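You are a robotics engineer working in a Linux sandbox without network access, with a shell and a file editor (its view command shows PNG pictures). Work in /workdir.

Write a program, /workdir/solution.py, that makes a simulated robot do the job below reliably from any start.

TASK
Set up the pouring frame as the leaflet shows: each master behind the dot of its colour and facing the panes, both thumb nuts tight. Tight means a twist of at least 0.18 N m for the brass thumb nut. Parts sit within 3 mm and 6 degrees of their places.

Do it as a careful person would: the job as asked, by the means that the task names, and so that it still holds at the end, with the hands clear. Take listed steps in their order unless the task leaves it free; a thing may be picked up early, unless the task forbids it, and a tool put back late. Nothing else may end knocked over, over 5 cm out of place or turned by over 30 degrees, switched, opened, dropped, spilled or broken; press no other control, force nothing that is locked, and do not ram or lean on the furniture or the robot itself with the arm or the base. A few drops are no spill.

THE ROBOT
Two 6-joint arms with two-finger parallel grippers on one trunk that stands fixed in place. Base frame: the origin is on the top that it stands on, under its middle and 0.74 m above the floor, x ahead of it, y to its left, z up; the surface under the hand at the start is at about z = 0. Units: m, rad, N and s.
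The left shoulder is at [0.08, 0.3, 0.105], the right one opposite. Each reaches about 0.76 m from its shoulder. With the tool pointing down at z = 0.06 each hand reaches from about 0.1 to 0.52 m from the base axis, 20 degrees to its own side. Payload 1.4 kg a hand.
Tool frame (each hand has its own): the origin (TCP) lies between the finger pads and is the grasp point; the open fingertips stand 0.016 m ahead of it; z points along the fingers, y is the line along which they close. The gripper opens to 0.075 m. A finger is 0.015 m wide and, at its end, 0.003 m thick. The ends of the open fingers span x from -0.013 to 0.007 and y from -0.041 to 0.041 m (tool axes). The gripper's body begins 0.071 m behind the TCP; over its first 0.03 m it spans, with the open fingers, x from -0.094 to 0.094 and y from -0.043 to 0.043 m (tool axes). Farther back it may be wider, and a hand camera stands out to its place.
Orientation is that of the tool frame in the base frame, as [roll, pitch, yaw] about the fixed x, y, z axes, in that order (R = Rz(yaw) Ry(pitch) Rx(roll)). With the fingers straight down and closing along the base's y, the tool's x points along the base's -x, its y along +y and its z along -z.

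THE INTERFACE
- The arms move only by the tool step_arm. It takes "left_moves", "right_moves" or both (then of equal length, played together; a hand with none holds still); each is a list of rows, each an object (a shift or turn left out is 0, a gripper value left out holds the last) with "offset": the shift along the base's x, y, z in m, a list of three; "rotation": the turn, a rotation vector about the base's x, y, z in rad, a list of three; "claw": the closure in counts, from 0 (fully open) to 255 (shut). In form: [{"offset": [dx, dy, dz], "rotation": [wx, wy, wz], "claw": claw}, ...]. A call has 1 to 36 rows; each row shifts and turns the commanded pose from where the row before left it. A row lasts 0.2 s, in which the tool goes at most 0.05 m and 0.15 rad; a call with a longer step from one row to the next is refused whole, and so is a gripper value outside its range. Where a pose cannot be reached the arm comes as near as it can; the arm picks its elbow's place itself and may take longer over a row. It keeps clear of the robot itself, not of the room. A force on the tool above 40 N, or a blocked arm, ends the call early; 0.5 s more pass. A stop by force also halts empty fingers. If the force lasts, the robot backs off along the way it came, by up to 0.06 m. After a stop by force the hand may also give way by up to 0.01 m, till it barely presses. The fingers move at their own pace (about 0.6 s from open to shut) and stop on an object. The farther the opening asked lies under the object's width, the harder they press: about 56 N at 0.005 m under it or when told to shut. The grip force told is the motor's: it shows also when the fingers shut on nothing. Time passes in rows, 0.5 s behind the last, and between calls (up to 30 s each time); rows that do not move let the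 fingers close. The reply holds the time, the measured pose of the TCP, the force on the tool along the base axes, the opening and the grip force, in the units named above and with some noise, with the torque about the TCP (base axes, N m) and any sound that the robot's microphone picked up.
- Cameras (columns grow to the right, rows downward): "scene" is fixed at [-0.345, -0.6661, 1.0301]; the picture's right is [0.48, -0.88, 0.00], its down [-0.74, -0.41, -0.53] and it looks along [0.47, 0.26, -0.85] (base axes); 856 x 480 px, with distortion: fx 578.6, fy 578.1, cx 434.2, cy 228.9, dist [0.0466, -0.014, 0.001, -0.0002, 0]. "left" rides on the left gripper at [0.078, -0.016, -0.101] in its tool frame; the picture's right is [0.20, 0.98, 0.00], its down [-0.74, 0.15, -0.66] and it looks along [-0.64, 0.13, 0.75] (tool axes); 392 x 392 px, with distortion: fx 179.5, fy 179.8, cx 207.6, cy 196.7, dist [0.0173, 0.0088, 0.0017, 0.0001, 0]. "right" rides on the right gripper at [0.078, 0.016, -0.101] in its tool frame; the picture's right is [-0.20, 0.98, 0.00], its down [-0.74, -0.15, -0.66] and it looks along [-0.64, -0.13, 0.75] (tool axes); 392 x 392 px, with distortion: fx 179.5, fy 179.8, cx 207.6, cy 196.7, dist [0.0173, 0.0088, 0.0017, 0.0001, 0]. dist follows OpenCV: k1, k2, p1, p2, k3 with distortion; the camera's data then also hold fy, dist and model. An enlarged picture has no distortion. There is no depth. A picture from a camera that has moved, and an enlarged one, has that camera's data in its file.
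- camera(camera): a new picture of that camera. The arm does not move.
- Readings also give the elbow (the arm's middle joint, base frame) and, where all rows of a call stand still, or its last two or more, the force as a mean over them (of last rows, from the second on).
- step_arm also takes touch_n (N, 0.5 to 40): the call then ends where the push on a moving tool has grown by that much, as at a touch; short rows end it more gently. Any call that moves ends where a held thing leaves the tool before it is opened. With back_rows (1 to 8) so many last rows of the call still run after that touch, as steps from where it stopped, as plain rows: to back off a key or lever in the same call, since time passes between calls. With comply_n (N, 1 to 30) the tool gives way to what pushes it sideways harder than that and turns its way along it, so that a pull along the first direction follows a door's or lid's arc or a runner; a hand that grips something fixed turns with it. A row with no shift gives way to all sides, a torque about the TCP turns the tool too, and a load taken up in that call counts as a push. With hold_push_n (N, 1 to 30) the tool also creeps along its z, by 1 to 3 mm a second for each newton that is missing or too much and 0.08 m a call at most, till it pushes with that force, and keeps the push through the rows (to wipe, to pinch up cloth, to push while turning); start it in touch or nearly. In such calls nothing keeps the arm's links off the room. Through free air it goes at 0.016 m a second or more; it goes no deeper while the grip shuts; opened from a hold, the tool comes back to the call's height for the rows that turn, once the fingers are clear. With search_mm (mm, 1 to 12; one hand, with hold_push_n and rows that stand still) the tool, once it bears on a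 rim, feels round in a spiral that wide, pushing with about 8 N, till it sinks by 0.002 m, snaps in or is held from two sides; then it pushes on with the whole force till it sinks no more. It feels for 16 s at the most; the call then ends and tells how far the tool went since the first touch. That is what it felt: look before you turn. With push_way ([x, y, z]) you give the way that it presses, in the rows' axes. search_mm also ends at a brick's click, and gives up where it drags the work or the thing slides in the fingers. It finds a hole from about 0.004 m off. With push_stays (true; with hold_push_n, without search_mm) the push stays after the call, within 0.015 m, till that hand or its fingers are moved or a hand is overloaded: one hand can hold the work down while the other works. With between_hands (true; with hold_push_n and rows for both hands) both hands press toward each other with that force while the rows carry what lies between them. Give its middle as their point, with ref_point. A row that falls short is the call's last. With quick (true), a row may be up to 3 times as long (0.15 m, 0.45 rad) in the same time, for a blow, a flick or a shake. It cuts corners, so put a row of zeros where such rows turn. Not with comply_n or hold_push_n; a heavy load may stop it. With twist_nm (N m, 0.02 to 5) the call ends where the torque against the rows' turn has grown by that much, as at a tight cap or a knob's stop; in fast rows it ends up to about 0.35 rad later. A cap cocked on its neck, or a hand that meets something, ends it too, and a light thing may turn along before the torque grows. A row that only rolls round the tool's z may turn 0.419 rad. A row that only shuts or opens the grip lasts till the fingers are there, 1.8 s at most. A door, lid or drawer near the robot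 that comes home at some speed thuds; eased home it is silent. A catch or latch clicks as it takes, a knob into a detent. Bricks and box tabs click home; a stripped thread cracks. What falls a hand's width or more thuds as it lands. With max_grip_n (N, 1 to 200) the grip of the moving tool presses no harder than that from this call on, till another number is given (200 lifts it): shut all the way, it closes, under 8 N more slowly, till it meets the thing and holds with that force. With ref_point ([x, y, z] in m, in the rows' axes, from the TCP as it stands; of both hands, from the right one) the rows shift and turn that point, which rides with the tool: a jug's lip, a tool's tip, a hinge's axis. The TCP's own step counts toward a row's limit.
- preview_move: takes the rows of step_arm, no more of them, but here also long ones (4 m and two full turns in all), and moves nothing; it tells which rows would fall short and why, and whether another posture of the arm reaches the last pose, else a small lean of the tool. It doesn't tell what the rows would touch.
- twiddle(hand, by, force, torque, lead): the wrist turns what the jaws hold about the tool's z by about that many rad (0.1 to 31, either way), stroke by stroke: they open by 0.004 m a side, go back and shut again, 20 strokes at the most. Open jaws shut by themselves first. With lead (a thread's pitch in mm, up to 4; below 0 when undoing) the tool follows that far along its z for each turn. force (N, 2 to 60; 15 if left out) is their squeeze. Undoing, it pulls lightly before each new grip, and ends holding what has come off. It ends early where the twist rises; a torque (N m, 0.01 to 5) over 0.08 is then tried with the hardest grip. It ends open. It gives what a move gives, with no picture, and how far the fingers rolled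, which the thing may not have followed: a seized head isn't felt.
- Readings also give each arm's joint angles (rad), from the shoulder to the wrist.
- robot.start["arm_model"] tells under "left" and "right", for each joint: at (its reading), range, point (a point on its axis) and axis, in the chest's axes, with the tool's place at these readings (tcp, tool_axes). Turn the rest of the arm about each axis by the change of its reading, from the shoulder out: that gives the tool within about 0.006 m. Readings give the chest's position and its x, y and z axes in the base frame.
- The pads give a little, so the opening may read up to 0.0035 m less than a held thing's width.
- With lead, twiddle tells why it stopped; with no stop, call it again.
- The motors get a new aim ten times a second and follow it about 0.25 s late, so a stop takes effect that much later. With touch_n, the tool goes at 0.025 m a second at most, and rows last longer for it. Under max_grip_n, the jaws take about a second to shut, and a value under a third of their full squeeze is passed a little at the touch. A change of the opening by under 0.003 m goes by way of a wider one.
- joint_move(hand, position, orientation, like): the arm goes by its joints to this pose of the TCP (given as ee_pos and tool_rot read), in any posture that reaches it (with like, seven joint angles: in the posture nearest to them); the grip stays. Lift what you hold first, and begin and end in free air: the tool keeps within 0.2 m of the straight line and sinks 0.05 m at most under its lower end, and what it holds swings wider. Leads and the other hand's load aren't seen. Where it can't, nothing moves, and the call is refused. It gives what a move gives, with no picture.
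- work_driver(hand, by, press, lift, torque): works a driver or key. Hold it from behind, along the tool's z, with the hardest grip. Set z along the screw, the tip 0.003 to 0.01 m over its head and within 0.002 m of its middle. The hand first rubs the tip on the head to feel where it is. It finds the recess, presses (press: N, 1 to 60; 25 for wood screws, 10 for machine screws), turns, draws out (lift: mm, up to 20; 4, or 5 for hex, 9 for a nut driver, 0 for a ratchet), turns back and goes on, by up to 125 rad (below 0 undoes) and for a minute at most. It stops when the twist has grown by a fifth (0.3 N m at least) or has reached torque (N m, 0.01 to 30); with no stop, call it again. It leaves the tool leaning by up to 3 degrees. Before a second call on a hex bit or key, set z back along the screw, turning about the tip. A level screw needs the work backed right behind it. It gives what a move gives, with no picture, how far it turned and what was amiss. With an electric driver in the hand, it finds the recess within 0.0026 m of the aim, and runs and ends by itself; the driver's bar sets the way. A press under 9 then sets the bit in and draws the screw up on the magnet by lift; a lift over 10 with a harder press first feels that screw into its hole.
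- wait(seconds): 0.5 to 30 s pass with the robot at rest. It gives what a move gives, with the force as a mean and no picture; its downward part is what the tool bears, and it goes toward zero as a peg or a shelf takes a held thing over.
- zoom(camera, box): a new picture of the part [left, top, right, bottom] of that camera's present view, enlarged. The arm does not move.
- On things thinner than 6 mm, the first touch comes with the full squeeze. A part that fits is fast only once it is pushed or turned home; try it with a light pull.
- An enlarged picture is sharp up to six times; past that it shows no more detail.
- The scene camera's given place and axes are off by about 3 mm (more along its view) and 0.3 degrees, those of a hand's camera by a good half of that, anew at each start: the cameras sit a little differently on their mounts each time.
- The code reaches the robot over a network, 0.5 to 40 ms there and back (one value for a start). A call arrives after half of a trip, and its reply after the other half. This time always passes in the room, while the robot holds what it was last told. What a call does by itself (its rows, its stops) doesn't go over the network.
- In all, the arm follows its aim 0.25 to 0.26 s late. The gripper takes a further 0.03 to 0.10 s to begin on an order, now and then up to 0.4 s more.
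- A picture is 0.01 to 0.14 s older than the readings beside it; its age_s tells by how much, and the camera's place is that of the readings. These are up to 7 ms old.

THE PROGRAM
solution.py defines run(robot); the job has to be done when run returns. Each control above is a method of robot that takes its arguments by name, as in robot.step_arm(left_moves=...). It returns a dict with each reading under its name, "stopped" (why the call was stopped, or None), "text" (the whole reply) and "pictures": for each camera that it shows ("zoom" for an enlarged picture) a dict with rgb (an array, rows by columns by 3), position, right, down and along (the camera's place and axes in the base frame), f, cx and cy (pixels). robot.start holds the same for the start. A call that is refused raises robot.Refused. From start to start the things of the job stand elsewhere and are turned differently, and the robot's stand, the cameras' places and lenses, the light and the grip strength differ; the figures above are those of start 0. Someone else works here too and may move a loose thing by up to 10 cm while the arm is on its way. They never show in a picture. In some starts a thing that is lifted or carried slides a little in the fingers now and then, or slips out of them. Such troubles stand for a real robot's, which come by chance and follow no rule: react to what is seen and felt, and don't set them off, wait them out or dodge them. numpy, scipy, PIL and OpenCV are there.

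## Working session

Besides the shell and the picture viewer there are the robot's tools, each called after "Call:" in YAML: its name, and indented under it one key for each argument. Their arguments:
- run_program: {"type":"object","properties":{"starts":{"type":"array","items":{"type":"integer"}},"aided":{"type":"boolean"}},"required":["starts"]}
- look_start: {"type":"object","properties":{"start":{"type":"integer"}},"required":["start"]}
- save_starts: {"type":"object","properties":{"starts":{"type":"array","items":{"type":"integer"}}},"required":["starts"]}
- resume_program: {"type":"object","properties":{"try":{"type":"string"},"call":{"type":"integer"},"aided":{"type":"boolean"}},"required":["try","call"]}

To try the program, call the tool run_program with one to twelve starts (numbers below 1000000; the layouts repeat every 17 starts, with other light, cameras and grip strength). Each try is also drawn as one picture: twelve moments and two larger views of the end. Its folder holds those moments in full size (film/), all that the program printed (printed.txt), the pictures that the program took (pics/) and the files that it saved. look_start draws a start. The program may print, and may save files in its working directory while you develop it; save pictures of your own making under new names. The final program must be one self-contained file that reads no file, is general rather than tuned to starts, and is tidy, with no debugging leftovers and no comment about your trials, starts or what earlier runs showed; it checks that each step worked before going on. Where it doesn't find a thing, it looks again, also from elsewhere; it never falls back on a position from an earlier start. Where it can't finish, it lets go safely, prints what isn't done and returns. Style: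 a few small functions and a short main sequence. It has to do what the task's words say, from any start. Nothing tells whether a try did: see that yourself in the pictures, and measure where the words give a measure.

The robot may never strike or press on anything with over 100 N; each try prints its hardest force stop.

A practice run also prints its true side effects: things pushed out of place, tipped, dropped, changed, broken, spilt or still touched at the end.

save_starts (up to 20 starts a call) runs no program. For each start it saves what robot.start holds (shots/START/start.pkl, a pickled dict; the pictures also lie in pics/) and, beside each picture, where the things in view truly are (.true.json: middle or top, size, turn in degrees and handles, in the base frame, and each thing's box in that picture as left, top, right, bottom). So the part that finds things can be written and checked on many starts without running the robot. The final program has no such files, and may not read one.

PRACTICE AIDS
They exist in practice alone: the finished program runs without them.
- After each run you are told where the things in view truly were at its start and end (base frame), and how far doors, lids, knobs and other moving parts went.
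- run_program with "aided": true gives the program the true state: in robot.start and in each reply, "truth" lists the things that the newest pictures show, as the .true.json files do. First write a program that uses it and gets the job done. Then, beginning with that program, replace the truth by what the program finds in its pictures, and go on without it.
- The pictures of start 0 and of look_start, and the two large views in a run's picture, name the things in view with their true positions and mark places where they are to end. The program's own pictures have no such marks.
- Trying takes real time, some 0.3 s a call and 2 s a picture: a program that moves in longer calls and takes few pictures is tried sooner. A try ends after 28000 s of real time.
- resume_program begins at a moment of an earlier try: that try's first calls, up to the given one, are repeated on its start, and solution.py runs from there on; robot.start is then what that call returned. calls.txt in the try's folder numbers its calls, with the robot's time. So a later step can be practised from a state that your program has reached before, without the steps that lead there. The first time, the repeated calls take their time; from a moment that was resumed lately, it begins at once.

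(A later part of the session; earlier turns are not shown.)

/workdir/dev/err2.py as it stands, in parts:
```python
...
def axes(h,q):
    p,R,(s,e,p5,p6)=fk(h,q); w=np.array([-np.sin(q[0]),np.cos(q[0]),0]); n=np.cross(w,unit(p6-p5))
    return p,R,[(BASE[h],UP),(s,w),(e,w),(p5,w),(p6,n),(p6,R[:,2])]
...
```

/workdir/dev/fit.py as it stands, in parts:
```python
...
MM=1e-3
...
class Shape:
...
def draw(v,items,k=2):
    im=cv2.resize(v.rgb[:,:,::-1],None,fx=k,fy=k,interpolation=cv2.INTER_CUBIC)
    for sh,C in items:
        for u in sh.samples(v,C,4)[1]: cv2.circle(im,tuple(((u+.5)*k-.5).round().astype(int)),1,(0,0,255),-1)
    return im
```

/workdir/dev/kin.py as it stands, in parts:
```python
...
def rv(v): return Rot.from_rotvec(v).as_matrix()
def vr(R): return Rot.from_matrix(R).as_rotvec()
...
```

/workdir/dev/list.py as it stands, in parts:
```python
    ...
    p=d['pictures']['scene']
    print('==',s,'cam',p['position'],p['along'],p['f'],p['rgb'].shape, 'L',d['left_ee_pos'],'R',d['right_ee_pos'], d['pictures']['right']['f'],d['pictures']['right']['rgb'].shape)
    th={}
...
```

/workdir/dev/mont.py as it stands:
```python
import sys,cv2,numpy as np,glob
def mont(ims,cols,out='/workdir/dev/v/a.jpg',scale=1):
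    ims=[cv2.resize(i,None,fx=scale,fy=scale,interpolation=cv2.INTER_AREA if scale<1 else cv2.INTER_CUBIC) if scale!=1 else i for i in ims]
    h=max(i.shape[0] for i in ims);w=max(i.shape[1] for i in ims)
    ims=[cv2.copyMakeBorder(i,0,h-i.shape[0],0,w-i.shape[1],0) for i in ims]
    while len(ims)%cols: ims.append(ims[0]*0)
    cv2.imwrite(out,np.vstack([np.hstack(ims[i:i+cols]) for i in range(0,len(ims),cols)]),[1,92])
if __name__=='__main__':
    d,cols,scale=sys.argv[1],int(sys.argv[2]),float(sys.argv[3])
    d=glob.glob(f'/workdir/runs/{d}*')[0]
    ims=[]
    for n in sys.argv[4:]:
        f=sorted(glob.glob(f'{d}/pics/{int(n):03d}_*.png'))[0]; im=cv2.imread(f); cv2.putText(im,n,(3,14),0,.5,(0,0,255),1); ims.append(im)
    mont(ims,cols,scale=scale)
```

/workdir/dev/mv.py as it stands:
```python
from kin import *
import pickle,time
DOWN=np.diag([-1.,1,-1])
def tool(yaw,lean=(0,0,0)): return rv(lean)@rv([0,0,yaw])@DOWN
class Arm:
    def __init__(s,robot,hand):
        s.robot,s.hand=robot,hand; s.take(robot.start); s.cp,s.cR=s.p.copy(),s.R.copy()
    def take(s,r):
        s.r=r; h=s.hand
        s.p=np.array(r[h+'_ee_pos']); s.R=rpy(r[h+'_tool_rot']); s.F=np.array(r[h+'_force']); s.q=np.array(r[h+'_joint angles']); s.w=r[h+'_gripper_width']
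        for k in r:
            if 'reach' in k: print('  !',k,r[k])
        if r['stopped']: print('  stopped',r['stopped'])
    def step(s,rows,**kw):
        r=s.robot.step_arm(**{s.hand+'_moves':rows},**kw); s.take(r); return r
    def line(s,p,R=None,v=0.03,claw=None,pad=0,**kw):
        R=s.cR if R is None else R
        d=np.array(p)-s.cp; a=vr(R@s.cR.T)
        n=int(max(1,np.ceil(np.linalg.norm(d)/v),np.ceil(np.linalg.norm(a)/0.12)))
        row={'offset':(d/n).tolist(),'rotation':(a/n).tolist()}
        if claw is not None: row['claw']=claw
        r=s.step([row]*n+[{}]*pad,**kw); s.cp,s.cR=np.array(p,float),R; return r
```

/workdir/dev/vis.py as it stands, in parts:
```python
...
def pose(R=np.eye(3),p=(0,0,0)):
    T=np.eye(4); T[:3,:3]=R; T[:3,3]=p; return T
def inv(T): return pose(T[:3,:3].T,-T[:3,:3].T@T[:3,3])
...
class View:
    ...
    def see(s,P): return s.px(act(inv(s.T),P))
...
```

View /workdir/dev/v/a.png

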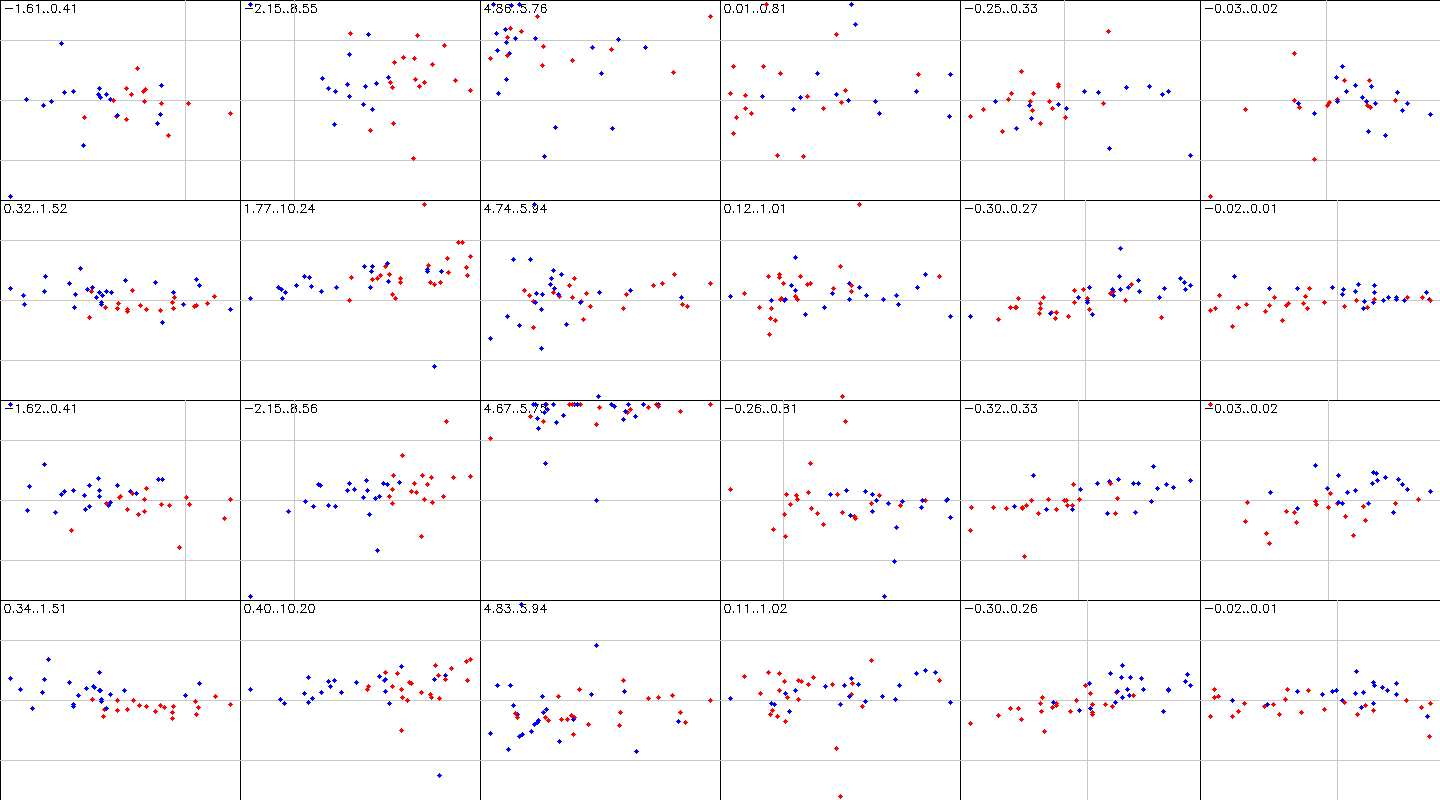

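```bash
cd /workdir
cat > dev/g2.py <<'E'
import sys; sys.path.insert(0,'/workdir/dev')
from fit import *
from mont import mont
import pickle
log=pickle.load(open('/workdir/runs/006_start6/log.pkl','rb'))
def fingers(w):
    out=[]
    for s in (1,-1):
        h=w/2*1e3
        out.append(np.array([(x,s*(h+t),z) for x,z,tt in [(5,16,3),(-5,16,3),(5,-8,7),(-25,-8,7),(5,-60,21),(-68,-60,21)] for t in (0,tt)])*MM)
    return Shape(out)
ims=[]
for r,p,R,w in log[6:]:
    v=View(r['pictures']['zoom']); C=inv(v.T)@pose(R,p)
    v.rgb=(255*(v.rgb/255)**.5).astype(np.uint8)
    im=draw(v,[(fingers(w),C)]); cv2.circle(im,tuple((v.see(p)*2).astype(int)),3,(255,0,0),-1); ims.append(im)
mont([ims[0],ims[2]],2)
E
python3 dev/g2.py
```

```text
(no output)
```

View /workdir/dev/v/a.jpg

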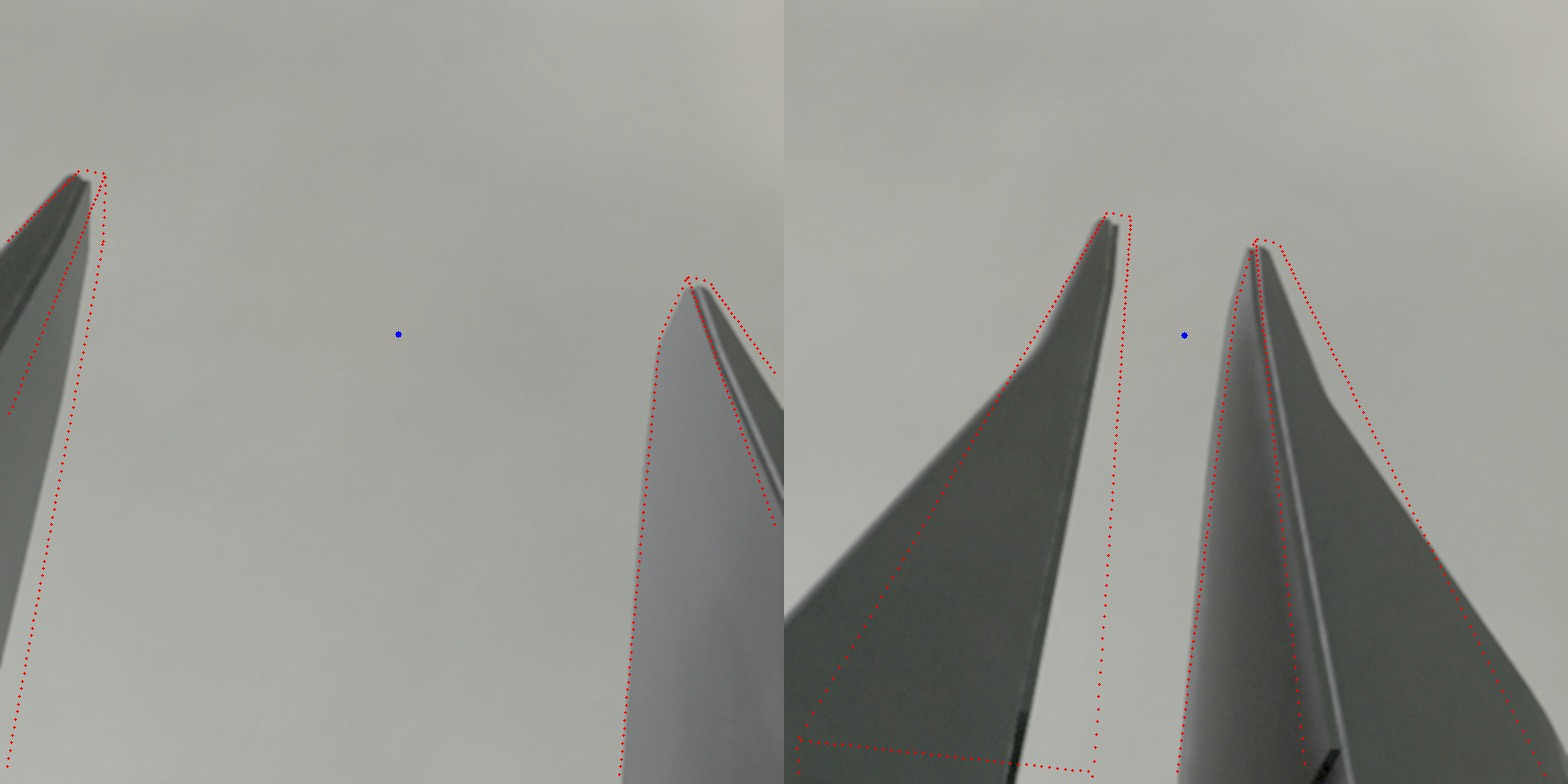

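```bash
cd /workdir; cat > solution.py <<'E'
import sys; sys.path.insert(0,'/workdir/dev')
from mv import *
np.set_printoptions(precision=1,suppress=True,floatmode='fixed')
def run(robot):
    a=Arm(robot,'right')
    def e(p,R): return np.r_[(a.p-p)*1e3,np.degrees(vr(a.R@R.T))*10]
    a.line([.33,-.3,.14]); P=np.array([.22,-.5,.1]); R=tool(-0.8); a.line(P,R); print('arr',e(P,R))
    for k in range(4): a.take(robot.wait(seconds=1)); print('wait',e(P,R))
    for k in range(5): a.step([{}]); print('zero',e(P,R))
    rng=np.random.default_rng(0)
    for gain,pad in ((1,0),(.6,0),(1,2)):
      for t in range(3):
        p=P+rng.uniform(-.03,.03,3); a.line(p,R); s=[e(p,R)]
        for k in range(5):
            a.line(a.cp+gain*(p-a.p),rv(gain*vr(R@a.R.T))@a.cR,pad=pad); s.append(e(p,R))
        print(gain,pad,*[x[:3] for x in s],s[-1][3:],'cmd',(a.cp-p)*1e3)
    a.line([.22,-.5,.05],R,claw=255,pad=3); p0=a.p.copy()
    for k in range(6): a.line(a.cp+[0,0,-.003],v=.001); print('down',(a.p-a.cp)*1e3,a.F)
    r=a.step([{'offset':[0,0,-.004]}]*10,touch_n=3); print(r['text'][r['text'].find('right_ee'):][:330]); z=a.p.copy()
    for k in range(8): a.step([{'offset':[0,0,-.001]}]); print('press',(a.p-z)*1e3,a.F)
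    for k in range(6): a.step([{'offset':[0.002,0,0]}]); print('side',(a.p-z)*1e3,a.F)
    for k in range(6): a.step([{'offset':[0,0,.002]}]); print('up',(a.p-z)*1e3,a.F)
    r=a.step([{}]*8,hold_push_n=6); print((a.p-z)*1e3,a.F,r['stopped'],[k for k in r if 'right_' not in k and 'left_' not in k])
    t=r['time_s']
    r=a.step([{}]*8,hold_push_n=8,search_mm=3); print((a.p-z)*1e3,a.F,r['stopped'],r['time_s']-t,r['text'][r['text'].find('right_elbow'):])
    a.step([{'offset':[0,0,.01]}]*3)
E
```

```text
(no output)
```

Call:
run_program:
  starts: [6]
  aided: true

```text
start 6: the program ran to its end; ended at 105 s after 96 calls; force stops 0; side effects: nh board1 is still touched; nh plunger1 is still touched; picture: runs/008_start6/film.png
truly, at the start (base frame, m): pouring frame middle [0.312, 0.089, 0.056], turned -87.0 degrees; brass sprue former middle [0.14, -0.232, 0.011], turned -148.0 degrees; silver signet master middle [0.333, -0.224, 0.026], turned -88.0 degrees; brass sprue former middle [0.395, 0.052, 0.011], turned 115.0 degrees; gold band master middle [0.329, -0.136, 0.025], turned -88.0 degrees; brass sprue former middle [0.207, -0.063, 0.011], turned -109.0 degrees; copper stone master middle [0.335, -0.268, 0.029], turned -88.0 degrees; brass sprue former middle [0.12, -0.137, 0.011], turned -31.0 degrees; teal heart master middle [0.331, -0.18, 0.025], turned -88.0 degrees; aluminium divider middle [0.279, 0.283, 0.044], turned 5.0 degrees; aluminium divider middle [0.334, 0.288, 0.044], turned 5.0 degrees; aluminium divider middle [0.388, 0.293, 0.044], turned 5.0 degrees; clear pane middle [0.428, -0.221, 0.04], turned -85.0 degrees; clear pane middle [0.469, -0.218, 0.04], turned -85.0 degrees; blue top plate middle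 [0.447, 0.07, 0.005], turned -90.0 degrees; brass thumb nut middle [0.269, -0.33, 0.008], turned -117.0 degrees
truly, at the end (base frame, m): pouring frame middle [0.312, 0.089, 0.056], turned -87.0 degrees; brass sprue former middle [0.14, -0.232, 0.011], turned -148.0 degrees; silver signet master middle [0.333, -0.224, 0.026], turned -88.0 degrees; brass sprue former middle [0.395, 0.052, 0.011], turned 115.0 degrees; gold band master middle [0.329, -0.136, 0.025], turned -88.0 degrees; brass sprue former middle [0.207, -0.063, 0.011], turned -109.0 degrees; copper stone master middle [0.335, -0.268, 0.029], turned -88.0 degrees; brass sprue former middle [0.12, -0.137, 0.011], turned -31.0 degrees; teal heart master middle [0.331, -0.18, 0.025], turned -88.0 degrees; aluminium divider middle [0.279, 0.283, 0.044], turned 5.0 degrees; aluminium divider middle [0.334, 0.288, 0.044], turned 5.0 degrees; aluminium divider middle [0.388, 0.293, 0.044], turned 5.0 degrees; clear pane middle [0.428, -0.221, 0.04], turned -85.0 degrees; clear pane middle [0.469, -0.218, 0.04], turned -85.0 degrees; blue top plate middle [0.447, 0.07, 0.005], turned -90.0 degrees; brass thumb nut middle [0.269, -0.33, 0.008], turned -117.0 degrees
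.3 -0.1 -0.1] [-1.0 -2.3  1.4] cmd [ 0.8 -1.1 -1.8]
1 2 [-1.3  0.7  0.4] [-0.4 -0.1 -0.6] [-0.4 -0.1 -0.6] [ 0.2  0.3 -0.5] [ 1.6 -0.2 -0.3] [ 0.4 -0.6  0.0] [-1.0  0.3 -0.9] cmd [ 0.2 -0.8  1.6]
1 2 [-0.8  1.3 -1.4] [ 0.6 -1.2  1.4] [ 0.6 -1.3  1.3] [0.7 0.2 0.4] [-0.3  0.9 -0.8] [-0.3  1.0 -0.8] [ 1.8  2.2 -1.5] cmd [-1.0  0.3 -0.7]
1 2 [-2.1 -0.9  2.0] [ 0.9 -0.1  1.6] [ 0.8  0.2 -0.7] [ 0.5  0.1 -0.7] [ 0.3 -0.2 -0.8] [ 0.4 -0.2 -0.8] [ 0.2 -0.2  1.4] cmd [-0.3  1.0 -1.2]
down [-0.1 -0.6  0.9] [0.1 0.3 0.4]
down [ 0.6 -0.4  1.6] [ 0.5 -1.4  0.2]
down [-0.3  0.0  1.0] [ 0.2 -0.6  0.3]
down [-0.5  0.0  0.7] [ 0.1 -0.5  0.6]
down [-1.0  0.5  1.1] [ 0.6 -0.1  1.0]
down [ 0.0 -0.5  1.8] [ 0.6 -0.5  1.4]
  stopped stopped in row 2 (right hand): the force on the tool changed by as much as was asked; the commanded pose now lies on the row's line, as far along as the tool got
right_ee_pos: [0.2189, -0.4998, 0.0324]
right_tool_rot: [3.142, 0.0, 2.342]
right_force: [-1.1, -0.6, 0.5]
right_torque: [0.03, 0.03, 0.0]
right_gripper_width: 0.0001
right_gripper_force: 42.6
right_joint angles: [-0.883, 0.171, 0.0, 2.018, 0.955, 1.571, -0.084]
right_elbow: [0.1007, -0.351, 0.3615]
right joints allow a turn abo
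press [-0.1 -0.2 -0.1] [-0.4 -0.3  0.2]
press [ 0.9 -0.7 -0.9] [ 0.1 -0.2  1.0]
press [ 1.1 -0.6 -1.2] [0.1 0.2 4.0]
press [ 1.5 -0.8 -1.3] [-0.8 -0.3  4.4]
press [ 1.5 -0.8 -1.2] [ 0.3 -0.2  4.1]
press [ 1.6 -1.1 -1.4] [-1.1  0.1  4.6]
press [ 1.7 -1.3 -1.5] [0.8 0.2 5.8]
press [ 1.7 -1.3 -1.4] [0.6 1.1 5.0]
side [ 2.5 -0.7 -1.8] [-0.9  0.8  5.8]
side [ 3.2 -0.7 -1.7] [-2.0  1.6  5.8]
side [ 4.3  0.2 -1.7] [-1.4  1.6  5.8]
side [ 4.3  0.1 -1.5] [-2.2  1.3  5.4]
side [ 5.7  0.3 -1.6] [-2.4  1.7  6.8]
side [ 6.2  0.7 -1.3] [-3.4  0.8  7.4]
up [ 6.2  0.8 -1.1] [-2.1  2.2  4.2]
up [ 6.3  1.6 -0.6] [-1.3  1.0  2.6]
up [ 6.4  2.0 -0.4] [-1.6  0.2  1.1]
up [6.5 1.9 0.1] [-1.8  1.0  0.4]
up [9.5 0.0 2.0] [-1.0  1.6 -0.6]
up [ 9.9 -0.5  2.4] [-0.7  0.1 -0.2]
[ 11.2  -0.5 -10.4] [-0.5 -0.6  4.1] None ['stopped', 'text', 'time_s', "right joints allow a turn about the tool's z of", 'chest position', 'chest axes', 'truth', 'pictures']
[  8.8  -1.2 -10.2] [ 0.5 11.1  8.8] None 16.89999999999999 right_elbow: [0.126, -0.3859, 0.353]
right joints allow a turn about the tool's z of: [2.269, -1.92]
the right tool went since the first touch: [-0.0001, 0.0018, -0.0002]
chest position: [-0.0, 0.0001, 0.1049]
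chest axes: [[1.0, 0.0, 0.0001], [0.0, 1.0, -0.0002], [-0.0001, 0.0002, 1.0]]
```

```bash
cd /workdir; cat runs/008*/printed.txt | head -48
```

```text
arr [-0.9  2.5  1.9 -1.4  3.1 -1.5]
wait [-0.8  2.6  2.0 -1.4  3.1 -0.3]
wait [-0.8  2.6  2.0 -1.4  3.1 -0.3]
wait [-0.8  2.5  2.1 -1.4  3.1 -0.3]
wait [-0.7  2.5  2.1 -1.4  3.1 -0.3]
zero [-0.7  2.5  2.1 -1.4  3.1 -0.3]
zero [-0.7  2.5  2.1 -1.4  3.1 -0.3]
zero [-0.5  2.8  2.2 -1.4  3.1 -0.3]
zero [-0.6  2.6  2.1 -1.4  3.1 -0.3]
zero [-0.6  2.5  2.1 -1.4  3.1 -0.3]
1 0 [-0.7  2.5  2.1] [-0.1  1.3 -1.9] [-0.5 -1.9 -1.4] [ 0.9 -1.4 -0.1] [-0.5 -0.4  0.4] [-0.1  0.0  0.4] [-0.2  0.2  0.2] cmd [ 1.0 -0.2  0.7]
1 0 [ 0.3  0.6 -1.6] [-1.4  0.8 -0.7] [-0.4 -0.2  1.6] [-0.4 -0.6  1.3] [ 0.5 -0.3  0.4] [ 0.5  0.0 -1.0] [0.2 1.5 1.4] cmd [ 1.4 -0.3 -1.2]
1 0 [-1.8  1.8 -1.5] [ 0.2 -1.0  0.5] [ 0.6 -0.6  0.4] [ 0.6 -0.8 -0.4] [ 0.7 -0.6 -0.3] [-0.2  0.1  0.2] [-0.2 -1.5 -1.5] cmd [-0.3  1.0  1.4]
0.6 0 [-0.4 -1.3  0.8] [-0.0 -0.8  0.9] [0.2 0.5 0.1] [-0.1  1.0 -0.5] [-0.4  0.6 -0.5] [-0.2  0.4 -1.0] [ 0.6  1.0 -0.9] cmd [ 0.4 -0.1 -0.6]
0.6 0 [ 0.4  3.6 -2.8] [ 0.5 -0.5  0.5] [ 0.6 -0.5  0.5] [ 0.1 -0.9  0.5] [-0.6 -0.1  1.0] [-0.1 -0.0  0.7] [1.5 1.0 1.4] cmd [-0.5 -0.9  0.1]
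0.6 0 [1.9 1.0 0.9] [-0.5  1.3  0.9] [-1.5  0.4  1.0] [-0.8 -0.7  0.4] [-0.3 -0.2 -0.2] [-0.3 -0.1 -0.1] [-1.0 -2.3  1.4] cmd [ 0.8 -1.1 -1.8]
1 2 [-1.3  0.7  0.4] [-0.4 -0.1 -0.6] [-0.4 -0.1 -0.6] [ 0.2  0.3 -0.5] [ 1.6 -0.2 -0.3] [ 0.4 -0.6  0.0] [-1.0  0.3 -0.9] cmd [ 0.2 -0.8  1.6]
1 2 [-0.8  1.3 -1.4] [ 0.6 -1.2  1.4] [ 0.6 -1.3  1.3] [0.7 0.2 0.4] [-0.3  0.9 -0.8] [-0.3  1.0 -0.8] [ 1.8  2.2 -1.5] cmd [-1.0  0.3 -0.7]
1 2 [-2.1 -0.9  2.0] [ 0.9 -0.1  1.6] [ 0.8  0.2 -0.7] [ 0.5  0.1 -0.7] [ 0.3 -0.2 -0.8] [ 0.4 -0.2 -0.8] [ 0.2 -0.2  1.4] cmd [-0.3  1.0 -1.2]
down [-0.1 -0.6  0.9] [0.1 0.3 0.4]
down [ 0.6 -0.4  1.6] [ 0.5 -1.4  0.2]
down [-0.3  0.0  1.0] [ 0.2 -0.6  0.3]
down [-0.5  0.0  0.7] [ 0.1 -0.5  0.6]
down [-1.0  0.5  1.1] [ 0.6 -0.1  1.0]
down [ 0.0 -0.5  1.8] [ 0.6 -0.5  1.4]
  stopped stopped in row 2 (right hand): the force on the tool changed by as much as was asked; the commanded pose now lies on the row's line, as far along as the tool got
right_ee_pos: [0.2189, -0.4998, 0.0324]
right_tool_rot: [3.142, 0.0, 2.342]
right_force: [-1.1, -0.6, 0.5]
right_torque: [0.03, 0.03, 0.0]
right_gripper_width: 0.0001
right_gripper_force: 42.6
right_joint angles: [-0.883, 0.171, 0.0, 2.018, 0.955, 1.571, -0.084]
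right_elbow: [0.1007, -0.351, 0.3615]
right joints allow a turn abo
press [-0.1 -0.2 -0.1] [-0.4 -0.3  0.2]
press [ 0.9 -0.7 -0.9] [ 0.1 -0.2  1.0]
press [ 1.1 -0.6 -1.2] [0.1 0.2 4.0]
press [ 1.5 -0.8 -1.3] [-0.8 -0.3  4.4]
press [ 1.5 -0.8 -1.2] [ 0.3 -0.2  4.1]
press [ 1.6 -1.1 -1.4] [-1.1  0.1  4.6]
press [ 1.7 -1.3 -1.5] [0.8 0.2 5.8]
press [ 1.7 -1.3 -1.4] [0.6 1.1 5.0]
side [ 2.5 -0.7 -1.8] [-0.9  0.8  5.8]
side [ 3.2 -0.7 -1.7] [-2.0  1.6  5.8]
side [ 4.3  0.2 -1.7] [-1.4  1.6  5.8]
side [ 4.3  0.1 -1.5] [-2.2  1.3  5.4]
side [ 5.7  0.3 -1.6] [-2.4  1.7  6.8]
```

```bash
cd /workdir
cat > dev/top.py <<'E'
import sys; sys.path.insert(0,'/workdir/dev')
from fit import *
from mont import mont
import pickle,json
ims=[]
for s in range(17):
    d=pickle.load(open(f'/workdir/shots/{s}/start.pkl','rb')); c=d['pictures']['scene']
    c['rgb']=cv2.undistort(c['rgb'],np.array([[c['f'],0,c['cx']],[0,c['fy'],c['cy']],[0,0,1]]),c['dist']); v=View(c)
    X,Y=np.meshgrid(np.arange(.72,-.08,-.003),np.arange(.75,-.9,-.003),indexing='ij')
    uv=v.see(np.stack([X,Y,0*X],-1)).astype(np.float32); im=cv2.remap(v.rgb[:,:,::-1],uv[...,0],uv[...,1],1)
    for x in (0,.5,.6): cv2.line(im,(0,int((.72-x)/.003)),(550,int((.72-x)/.003)),(0,0,255) if x==.5 else (255,0,0))
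    for y in (.3,-.3): cv2.circle(im,(int((.75-y)/.003),int(.66/.003)),4,(0,255,255),-1)
    cv2.putText(im,str(s),(3,20),0,.7,(0,255,255),2); ims.append(im)
mont(ims,3)
E
python3 dev/top.py
```

```text
(no output)
```

View /workdir/dev/v/a.jpg

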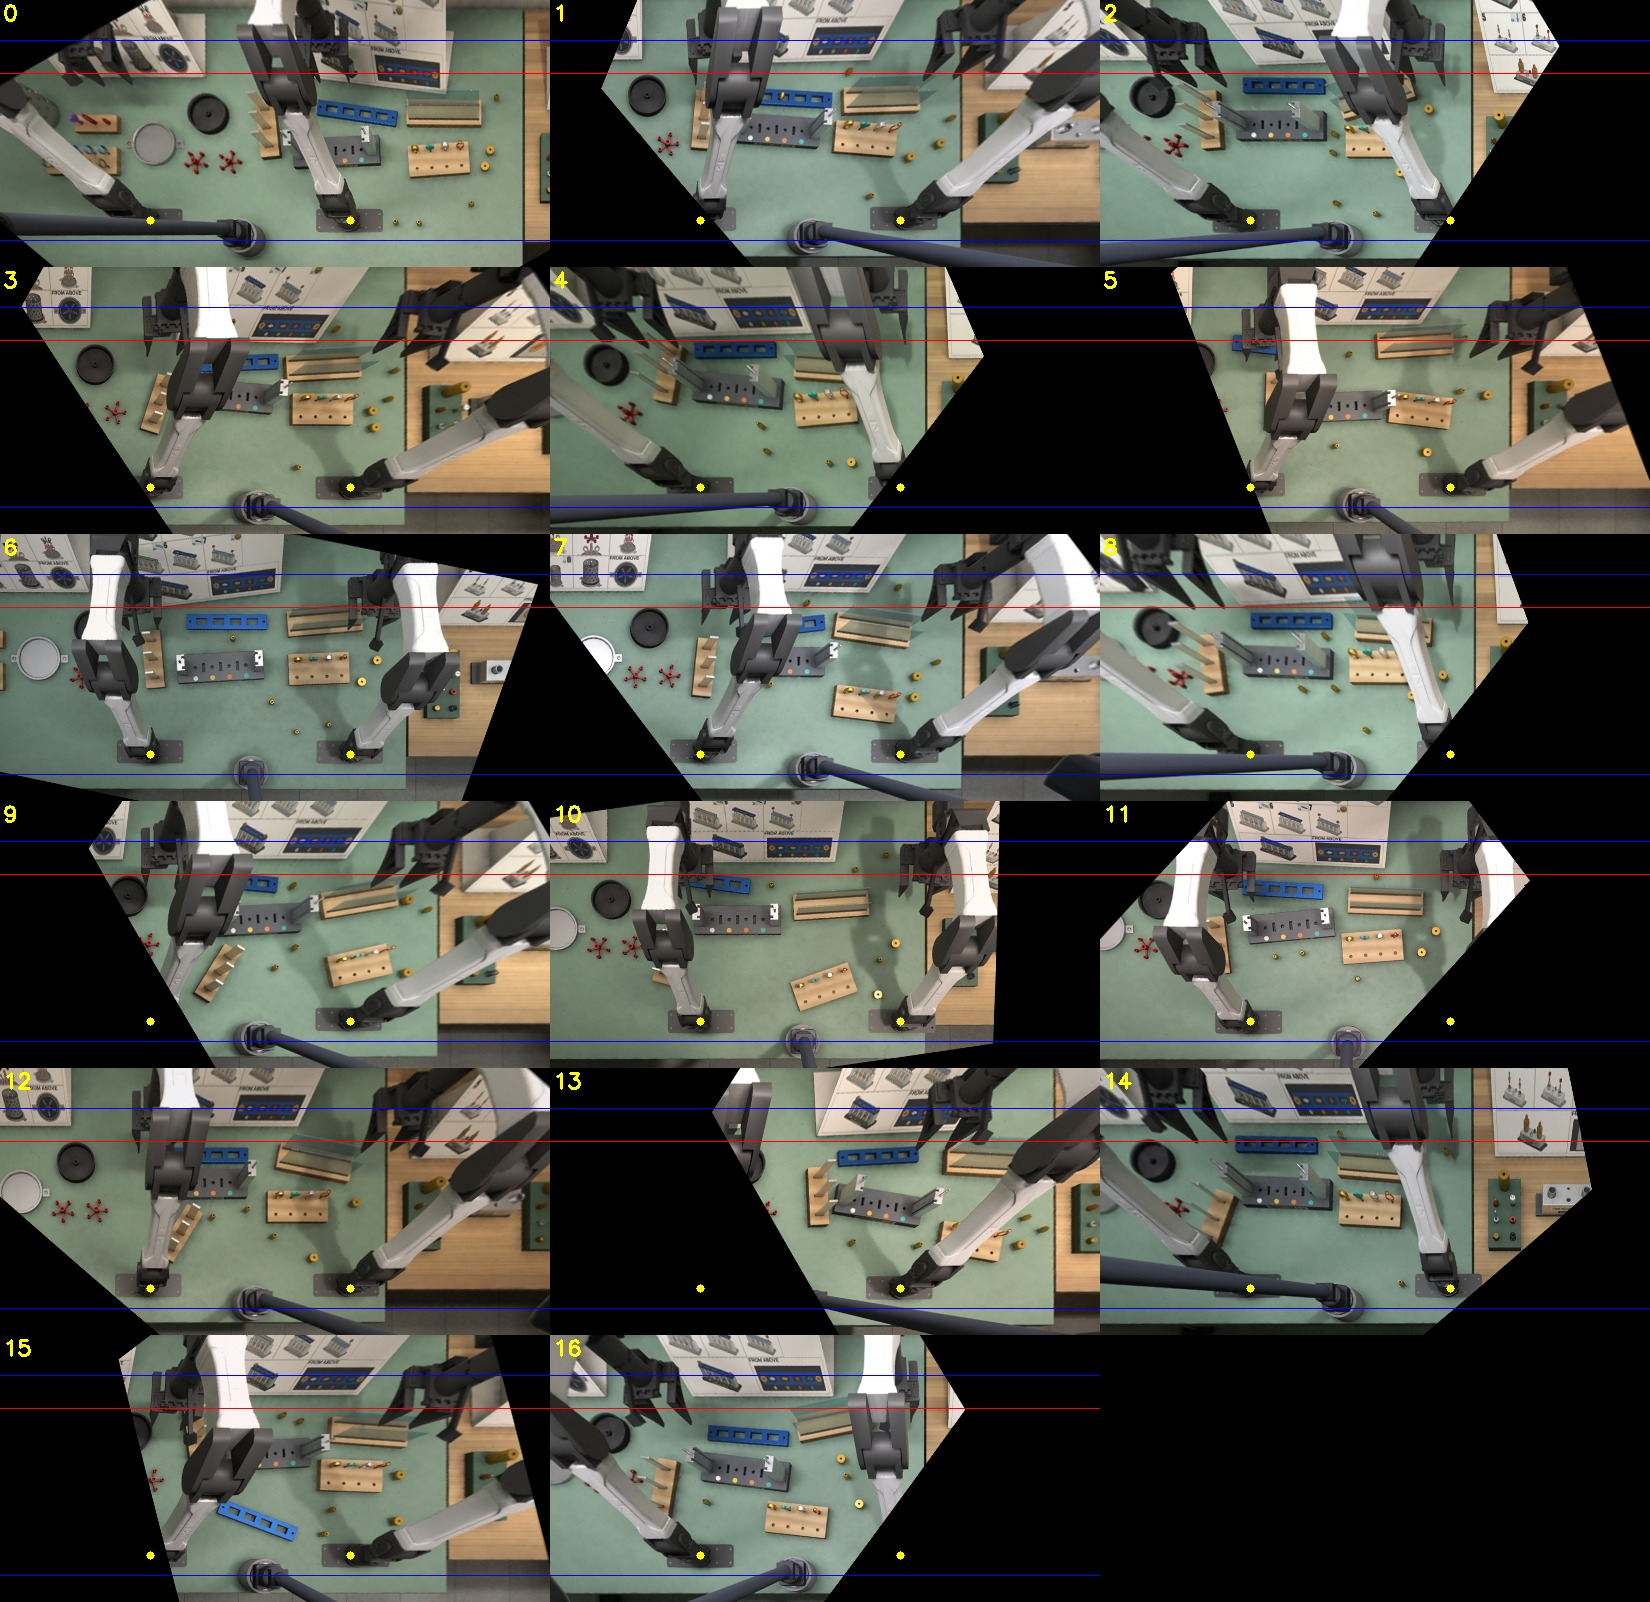

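```bash
cd /workdir
cat > dev/a_geom.py <<'E'
"""Sets up the pouring frame: formers, masters, dividers, panes, top plate and thumb nuts."""
import itertools

import cv2
import numpy as np
from scipy.spatial import ConvexHull
from scipy.spatial.transform import Rotation

MM = 0.001
DEG = np.pi / 180
UP = np.array([0.0, 0.0, 1.0])


class Trouble(Exception):
    """A step did not work; the text says why."""


# ---------------------------------------------------------------- poses

def unit(v):
    return np.asarray(v, float) / np.linalg.norm(v)


def turn(vector):
    return cv2.Rodrigues(np.asarray(vector, float))[0]


def turn_vector(matrix):
    return Rotation.from_matrix(matrix).as_rotvec()


def pose(rot=np.eye(3), pos=(0, 0, 0)):
    T = np.eye(4)
    T[:3, :3], T[:3, 3] = rot, pos
    return T


def shift(x=0.0, y=0.0, z=0.0):
    return pose(pos=(x, y, z))


def flat(x, y, yaw=0.0, z=0.0):
    return pose(turn(UP * yaw), (x, y, z))


def yaw_of(T):
    return np.arctan2(T[1, 0] - T[0, 1], T[0, 0] + T[1, 1])


def inv(T):
    return pose(T[:3, :3].T, -T[:3, :3].T @ T[:3, 3])


def act(T, points):
    return np.asarray(points) @ T[:3, :3].T + T[:3, 3]


def nudge(T, x):
    """T turned by x[:3] and shifted by x[3:], in its own axes."""
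    return T @ pose(turn(x[:3]), x[3:])


def offset(A, B):
    """The nudge that takes A to B."""
    D = inv(A) @ B
    return np.r_[turn_vector(D[:3, :3]), D[:3, 3]]


def adjoint(T):
    """Maps a nudge of (A @ T) to the same nudge of A."""
    R = T[:3, :3]
    return np.block([[R, np.zeros((3, 3))], [np.cross(T[:3, 3], R.T).T, R]])


def spread(degrees, millimetres):
    """Covariance of a nudge."""
    return np.diag(np.r_[np.ones(3) * degrees * DEG, np.ones(3) * millimetres * MM] ** 2)


# ---------------------------------------------------------------- shapes (built from mm)

def box(xs, ys, zs):
    return np.array(list(itertools.product(xs, ys, zs))) * MM


def outline(corners, z):
    return np.c_[np.array(corners, float), np.full(len(corners), z)] * MM


def ring(radius, z, x=0, y=0, n=24):
    a = np.arange(n) * 2 * np.pi / n
    return outline(np.c_[x + radius * np.cos(a), y + radius * np.sin(a)], z)


def rect(hx, hy, z, x=0, y=0):
    return outline([(x - hx, y - hy), (x + hx, y - hy), (x + hx, y + hy), (x - hx, y + hy)], z)


def lathe(profile, x=0, y=0, n=24):
    return np.vstack([ring(r, z, x, y, n) for r, z in profile])


class Block:
    """A convex solid."""

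    def __init__(self, points):
        hull = ConvexHull(points)
        eq = hull.equations
        self.points, self.planes = points, np.unique(eq.round(7), axis=0)
        self.edges = np.array([np.r_[points[np.delete(face, k)].ravel(), eq[i], eq[j]]
                               for i, face in enumerate(hull.simplices) for k, j in enumerate(hull.neighbors[i])
                               if j > i and eq[i, :3] @ eq[j, :3] < 0.99999])

    def seen_edges(self, eye):
        """Its outline and the sharp edges that face the eye."""
        E = self.edges
        a, b = E[:, 6:9] @ eye + E[:, 9] > 0, E[:, 10:13] @ eye + E[:, 13] > 0
        return E[(a != b) | (a & b & ((E[:, 6:9] * E[:, 10:13]).sum(1) < 0.5)), :6]

    def distance(self, points):
        return (points @ self.planes[:, :3].T + self.planes[:, 3]).max(-1)

    def hides(self, points, eye, grow):
        a = points @ self.planes[:, :3].T + self.planes[:, 3] - grow
        b = self.planes[:, :3] @ eye + self.planes[:, 3] - grow
        t = a / np.where(np.abs(a - b) < 1e-12, 1e-12, a - b)
        return np.where(a > 0, np.where(b > 0, 2, t), 0).max(1) < np.where((b > 0) & (a <= 0), t, 1).min(1)

    def skin(self, step):
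        """Points about step apart all over its surface."""
        cloud = []
        for a, b, c in self.points[ConvexHull(self.points).simplices]:
            n = int(max(np.linalg.norm(b - a), np.linalg.norm(c - a)) / step * 1.5) + 1
            u, v = np.mgrid[:n + 1, :n + 1].reshape(2, -1, 1) / n
            cloud.append((a + u * (b - a) + v * (c - a))[(u + v)[:, 0] <= 1.0001])
        cloud = np.vstack([self.points] + cloud)
        return cloud[np.unique(np.round(cloud / step), axis=0, return_index=True)[1]]


class Shape:
    """What a thing looks like: outlined solids, closed loops, open lines, and solids that only hide."""

    def __init__(self, solids=(), loops=(), lines=(), covers=()):
        self.solids = [Block(s) for s in solids]
        self.blocks = self.solids + [Block(c) for c in covers]
        self.lines = np.vstack([np.zeros((0, 6))] + [np.c_[p, np.roll(p, -1, 0)] for p in loops]
                               + [np.c_[p[:-1], p[1:]] for p in lines])
        self.points = np.vstack([self.lines[:, :3]] + [b.points for b in self.blocks])
        self.middle = (self.points.min(0) + self.points.max(0)) / 2


CELLS = (75, 25, -25, -75)
WALLS = (50, 0, -50)
GROOVES = (14.4, -14.4)
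STUDS = (109, -109)
DECK, PILLAR_TOP, STUD_TOP = 16, 86, 112


def frame_shape():
    loops = [ring(7, DECK, -31, y) for y in CELLS] + [ring(5.35, DECK, 0, y) for y in CELLS]
    loops += [rect(13.4, 4.4, DECK, 0, y) for y in WALLS]
    half = [(21.7, 118.9), (21.7, 97.2), (18.2, 97.2), (18.2, 105.4), (10.6, 105.4), (10.6, 97.2)]
    lines, covers = [], []
    for s in (1, -1):
        loops += [outline([(x, s * y) for x, y in half + [(-x, y) for x, y in half[::-1]]], 85.8),
                  ring(2, STUD_TOP, 0, s * 109, 12)]
        lines += [box([x], [s * y], (18, 85)) for x in (-21.8, 21.8) for y in (97.1, 119)]
        covers += [box((-21.7, 21.7), (s * 97.2, s * 118.9), (DECK, 85.8)), lathe([(3, 86), (3, 111.5)], 0, s * 109, 8)]
    return Shape([box((-41.7, 41.7), (-127.8, 127.8), (0, 15.7))], loops, lines, covers)


FRAME = frame_shape()
E
cat > dev/b_vision.py <<'E'


# ---------------------------------------------------------------- pictures

class View:
    """An undistorted picture. Poses named C are in its camera's axes."""

    def __init__(self, picture):
        self.rgb, self.f = picture["rgb"], picture["f"]
        self.centre = np.array([picture["cx"], picture["cy"]])
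        u, _, v = np.linalg.svd(np.column_stack([picture["right"], picture["down"], picture["along"]]))
        self.T = pose(u @ v, picture["position"])
        self.tone = cv2.GaussianBlur(np.sqrt(self.rgb.astype(np.float32) / 255 + 0.02), (0, 0), 0.8)
        self.screens = []

    def pixels(self, points):
        return self.centre + self.f * points[..., :2] / np.maximum(points[..., 2:], 1e-3)

    def rays(self, uv):
        return np.concatenate([(uv - self.centre) / self.f, np.ones_like(uv[..., :1])], -1)

    def inside(self, uv):
        return ((uv > 3) & (uv < np.array(self.rgb.shape[1::-1]) - 4)).all(-1)

    def read(self, image, uv):
        uv = uv.astype(np.float32)
        return cv2.remap(image, uv[..., 0], uv[..., 1], cv2.INTER_LINEAR, borderMode=cv2.BORDER_REPLICATE)

    def samples(self, shape, C, step=5):
        """Points along the visible edges of a shape: (points, their pixels, the edges' normals there)."""
        eye = inv(C)[:3, 3]
        E = np.vstack([shape.lines] + [s.seen_edges(eye) for s in shape.solids])
        a, b = act(C, E[:, :3]), act(C, E[:, 3:])
        length = np.minimum(np.linalg.norm(self.pixels(a) - self.pixels(b), axis=1), 2000)
        ends = np.r_[0, np.cumsum(length)]
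        t = np.arange(step / 2, ends[-1], step)
        k = np.searchsorted(ends, t, "right") - 1
        along = E[k, 3:] - E[k, :3]
        points = E[k, :3] + ((t - ends[k]) / length[k])[:, None] * along
        keep = self.inside(self.pixels(act(C, points))) & (act(C, points)[:, 2] > 0.02)
        points, along = points[keep], along[keep]
        screens = [(shape, C, -0.4 * MM)] + [s for s in self.screens if s[0] is not shape or np.any(s[1] != C)]
        for other, D, grow in screens:
            for block in other.blocks:
                keep = ~block.hides(act(inv(D) @ C, points), inv(D)[:3, 3], grow)
                points, along = points[keep], along[keep]
        uv = self.pixels(act(C, points))
        d = self.pixels(act(C, points + 1e-3 * along)) - uv
        return points, uv, d[:, ::-1] * [1, -1] / (np.linalg.norm(d, axis=1)[:, None] + 1e-12)

    def nearest_edges(self, uv, normals, reach):
        """How far along each normal the likeliest edge lies, and how strong it is."""
        t = np.arange(-reach - 1, reach + 1.01, 0.5)
        line = uv[:, None] + t[None, :, None] * normals[:, None]
        beside = (normals[:, ::-1] * [1, -1])[:, None]
        profile = sum(self.read(self.tone, line + k * beside) for k in (-1, 0, 1)) / 3
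        slope, t = np.linalg.norm(profile[:, 2:] - profile[:, :-2], axis=2), t[2:-2]
        before, here, after = slope[:, :-2], slope[:, 1:-1], slope[:, 2:]
        merit = np.where((here >= after) & (here > before), np.sqrt(here) * np.exp(-0.5 * (t / (0.6 * reach)) ** 2), 0)
        k = np.arange(len(uv)), merit.argmax(1)
        bend = np.minimum(before[k] - 2 * here[k] + after[k], -1e-9)
        found = merit[k] > 0
        return np.where(found, t[k[1]] + 0.25 * (before[k] - after[k]) / bend, 0), here[k] * found


def slide_into_place(view, shape, starts, reach):
    """Slides each start pose over the picture by up to reach (m); returns the pose whose edges match best."""
    reach = reach * view.f / np.linalg.norm(act(starts[0], shape.middle))
    k = max(1.0, reach / 25)
    small = cv2.resize(view.tone, None, fx=1 / k, fy=1 / k, interpolation=cv2.INTER_AREA)
    gx, gy, r = cv2.Sobel(small, -1, 1, 0) / 8, cv2.Sobel(small, -1, 0, 1) / 8, int(reach / k) + 1
    maps = []
    for a in np.arange(8) * np.pi / 8:
        across = np.linalg.norm(gx * np.cos(a) + gy * np.sin(a), axis=2)
        lengthwise = np.linalg.norm(gy * np.cos(a) - gx * np.sin(a), axis=2)
        maps.append(np.pad(cv2.GaussianBlur(np.tanh((across - lengthwise) / 0.02).astype(np.float32), (0, 0), 1), r + 2))
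    best, most = starts[0], -1.0
    for C in starts:
        points, uv, normals = view.samples(shape, C, 3 * k)
        if len(points) < 8:
            continue
        score = np.zeros((2 * r + 1, 2 * r + 1), np.float32)
        sectors = np.round(np.arctan2(normals[:, 1], normals[:, 0]) * 8 / np.pi).astype(int) % 8
        for (x, y), sector in zip(((uv + 0.5) / k).astype(int) + 2, sectors):
            score += maps[sector][y:y + 2 * r + 1, x:x + 2 * r + 1]
        if score.max() / (len(uv) + 10) > most:
            most = score.max() / (len(uv) + 10)
            y, x = np.unravel_index(score.argmax(), score.shape)
            middle = act(C, points.mean(0))
            moved = view.rays(view.pixels(middle) + k * np.array([x - r, y - r]))
            best = pose(turn(np.cross(unit(middle), unit(moved)))) @ C
    return best


def fit_edges(views, shape, C, expected, doubt, reaches=(6, 4, 3, 2.5, 2)):
    """Refines C on the edges, given an expected pose and its covariance: (C, information, share of edges met)."""
    prior = np.linalg.inv(doubt)
    for reach in reaches:
        matches = []
        for view in views:
            points, uv, normals = view.samples(shape, C)
            if len(points):
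                along, strength = view.nearest_edges(uv, normals, reach)
                matches.append((view, points, uv + along[:, None] * normals, normals, np.clip(strength / 0.03, 0, 1)))
        if sum(len(m[1]) for m in matches) < 12:
            return C, np.zeros((6, 6)), 0.0
        for _ in range(3):
            info, pull, met = np.zeros((6, 6)), -prior @ offset(expected, C), []
            for view, points, found, normals, trust in matches:
                Q = act(C, points)
                miss = ((found - view.pixels(Q)) * normals).sum(1)
                g = np.c_[normals, -(normals * Q[:, :2]).sum(1) / Q[:, 2]] * (view.f / Q[:, 2:]) @ C[:3, :3]
                J = np.c_[np.cross(points, g), g]
                weight = 0.5 * trust * (trust > 0.25) / (1 + (miss / (0.25 * reach)) ** 2)
                info += J.T @ (J * weight[:, None])
                pull += J.T @ (weight * miss)
                met.append((trust > 0.25) & (np.abs(miss) < 1.0))
            C = nudge(C, np.linalg.solve(info + prior, pull))
    return C, info, np.concatenate(met).mean()
E
cat > dev/g3.py <<'E'
import sys; sys.path.insert(0,'/workdir/dev')
exec(open('/workdir/dev/a_geom.py').read()+open('/workdir/dev/b_vision.py').read())
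import pickle
from mont import mont
from scipy.optimize import least_squares
np.set_printoptions(precision=2,suppress=True,linewidth=170)
# dark-silhouette of fingers averaged over logs
ims=[]
for run in ('007_start6','007_start7'):
  log=pickle.load(open(f'/workdir/runs/{run}/log.pkl','rb'))
  for h in ('left','right'):
    acc=np.zeros((784,784));n=np.zeros((784,784))
    U=np.stack(np.meshgrid(np.arange(784),np.arange(784)),-1)/2.
    rays=np.concatenate([(U-[207.6,196.7])/179.5,np.ones((784,784,1))],-1)
    for e in log[1:]:
        if e[0]!=h: continue
        v=View(e[1]['pictures']['zoom']); uv=v.pixels(rays); m=v.inside(uv)
        acc+=m*v.read(v.tone,uv).mean(2); n+=m
    r=e[2]; M=inv(pose(Rotation.from_euler('xyz',r[h+'_tool_rot']).as_matrix(),r[h+'_ee_pos']))@v.T
    print(h,M[:3,3]*1e3,M[:3,:3].T.round(3).tolist())
E
python3 dev/g3.py; python3 - <<'E'
import pickle,numpy as np
for s in range(17):
    d=pickle.load(open(f'/workdir/shots/{s}/start.pkl','rb'))
    print(s,[(d['pictures'][h]['f'],d['pictures'][h]['cx'],d['pictures'][h]['cy']) for h in ('left','right')],d['pictures']['scene']['dist'][:2],end='; ')
E
```

```text
left [ 353.25 -169.06 -155.65] [[-0.823, 0.45, 0.346], [-0.515, -0.335, -0.789], [-0.239, -0.828, 0.507]]
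right [  77.38   15.69 -101.21] [[-0.201, 0.98, -0.001], [-0.738, -0.152, -0.657], [-0.644, -0.132, 0.754]]
left [ 370.62 -416.19 -161.62] [[0.434, 0.899, 0.052], [-0.771, 0.401, -0.494], [-0.465, 0.175, 0.868]]
right [  77.56   16.5  -101.21] [[-0.204, 0.979, -0.001], [-0.739, -0.155, -0.656], [-0.642, -0.133, 0.755]]
0 [(179.5, 207.6, 196.7), (179.5, 207.6, 196.7)] [ 0.0466 -0.014 ]; 1 [(179.5, 207.6, 196.7), (179.5, 207.6, 196.7)] [ 0.0466 -0.014 ]; 2 [(179.5, 207.6, 196.7), (179.5, 207.6, 196.7)] [ 0.0466 -0.014 ]; 3 [(179.5, 207.6, 196.7), (179.5, 207.6, 196.7)] [ 0.0466 -0.014 ]; 4 [(179.5, 207.6, 196.7), (179.5, 207.6, 196.7)] [ 0.0466 -0.014 ]; 5 [(179.5, 207.6, 196.7), (179.5, 207.6, 196.7)] [ 0.0466 -0.014 ]; 6 [(179.5, 207.6, 196.7), (179.5, 207.6, 196.7)] [ 0.0466 -0.014 ]; 7 [(179.5, 207.6, 196.7), (179.5, 207.6, 196.7)] [ 0.0466 -0.014 ]; 8 [(179.5, 207.6, 196.7), (179.5, 207.6, 196.7)] [ 0.0466 -0.014 ]; 9 [(179.5, 207.6, 196.7), (179.5, 207.6, 196.7)] [ 0.0466 -0.014 ]; 10 [(179.5, 207.6, 196.7), (179.5, 207.6, 196.7)] [ 0.0466 -0.014 ]; 11 [(179.5, 207.6, 196.7), (179.5, 207.6, 196.7)] [ 0.0466 -0.014 ]; 12 [(179.5, 207.6, 196.7), (179.5, 207.6, 196.7)] [ 0.0466 -0.014 ]; 13 [(179.5, 207.6, 196.7), (179.5, 207.6, 196.7)] [ 0.0466 -0.014 ]; 14 [(179.5, 207.6, 196.7), (179.5, 207.6, 196.7)] [ 0.0466 -0.014 ]; 15 [(179.5, 207.6, 196.7), (179.5, 207.6, 196.7)] [ 0.0466 -0.014 ]; 16 [(179.5, 207.6, 196.7), (179.5, 207.6, 196.7)] [ 0.0466 -0.014 ]; 
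```

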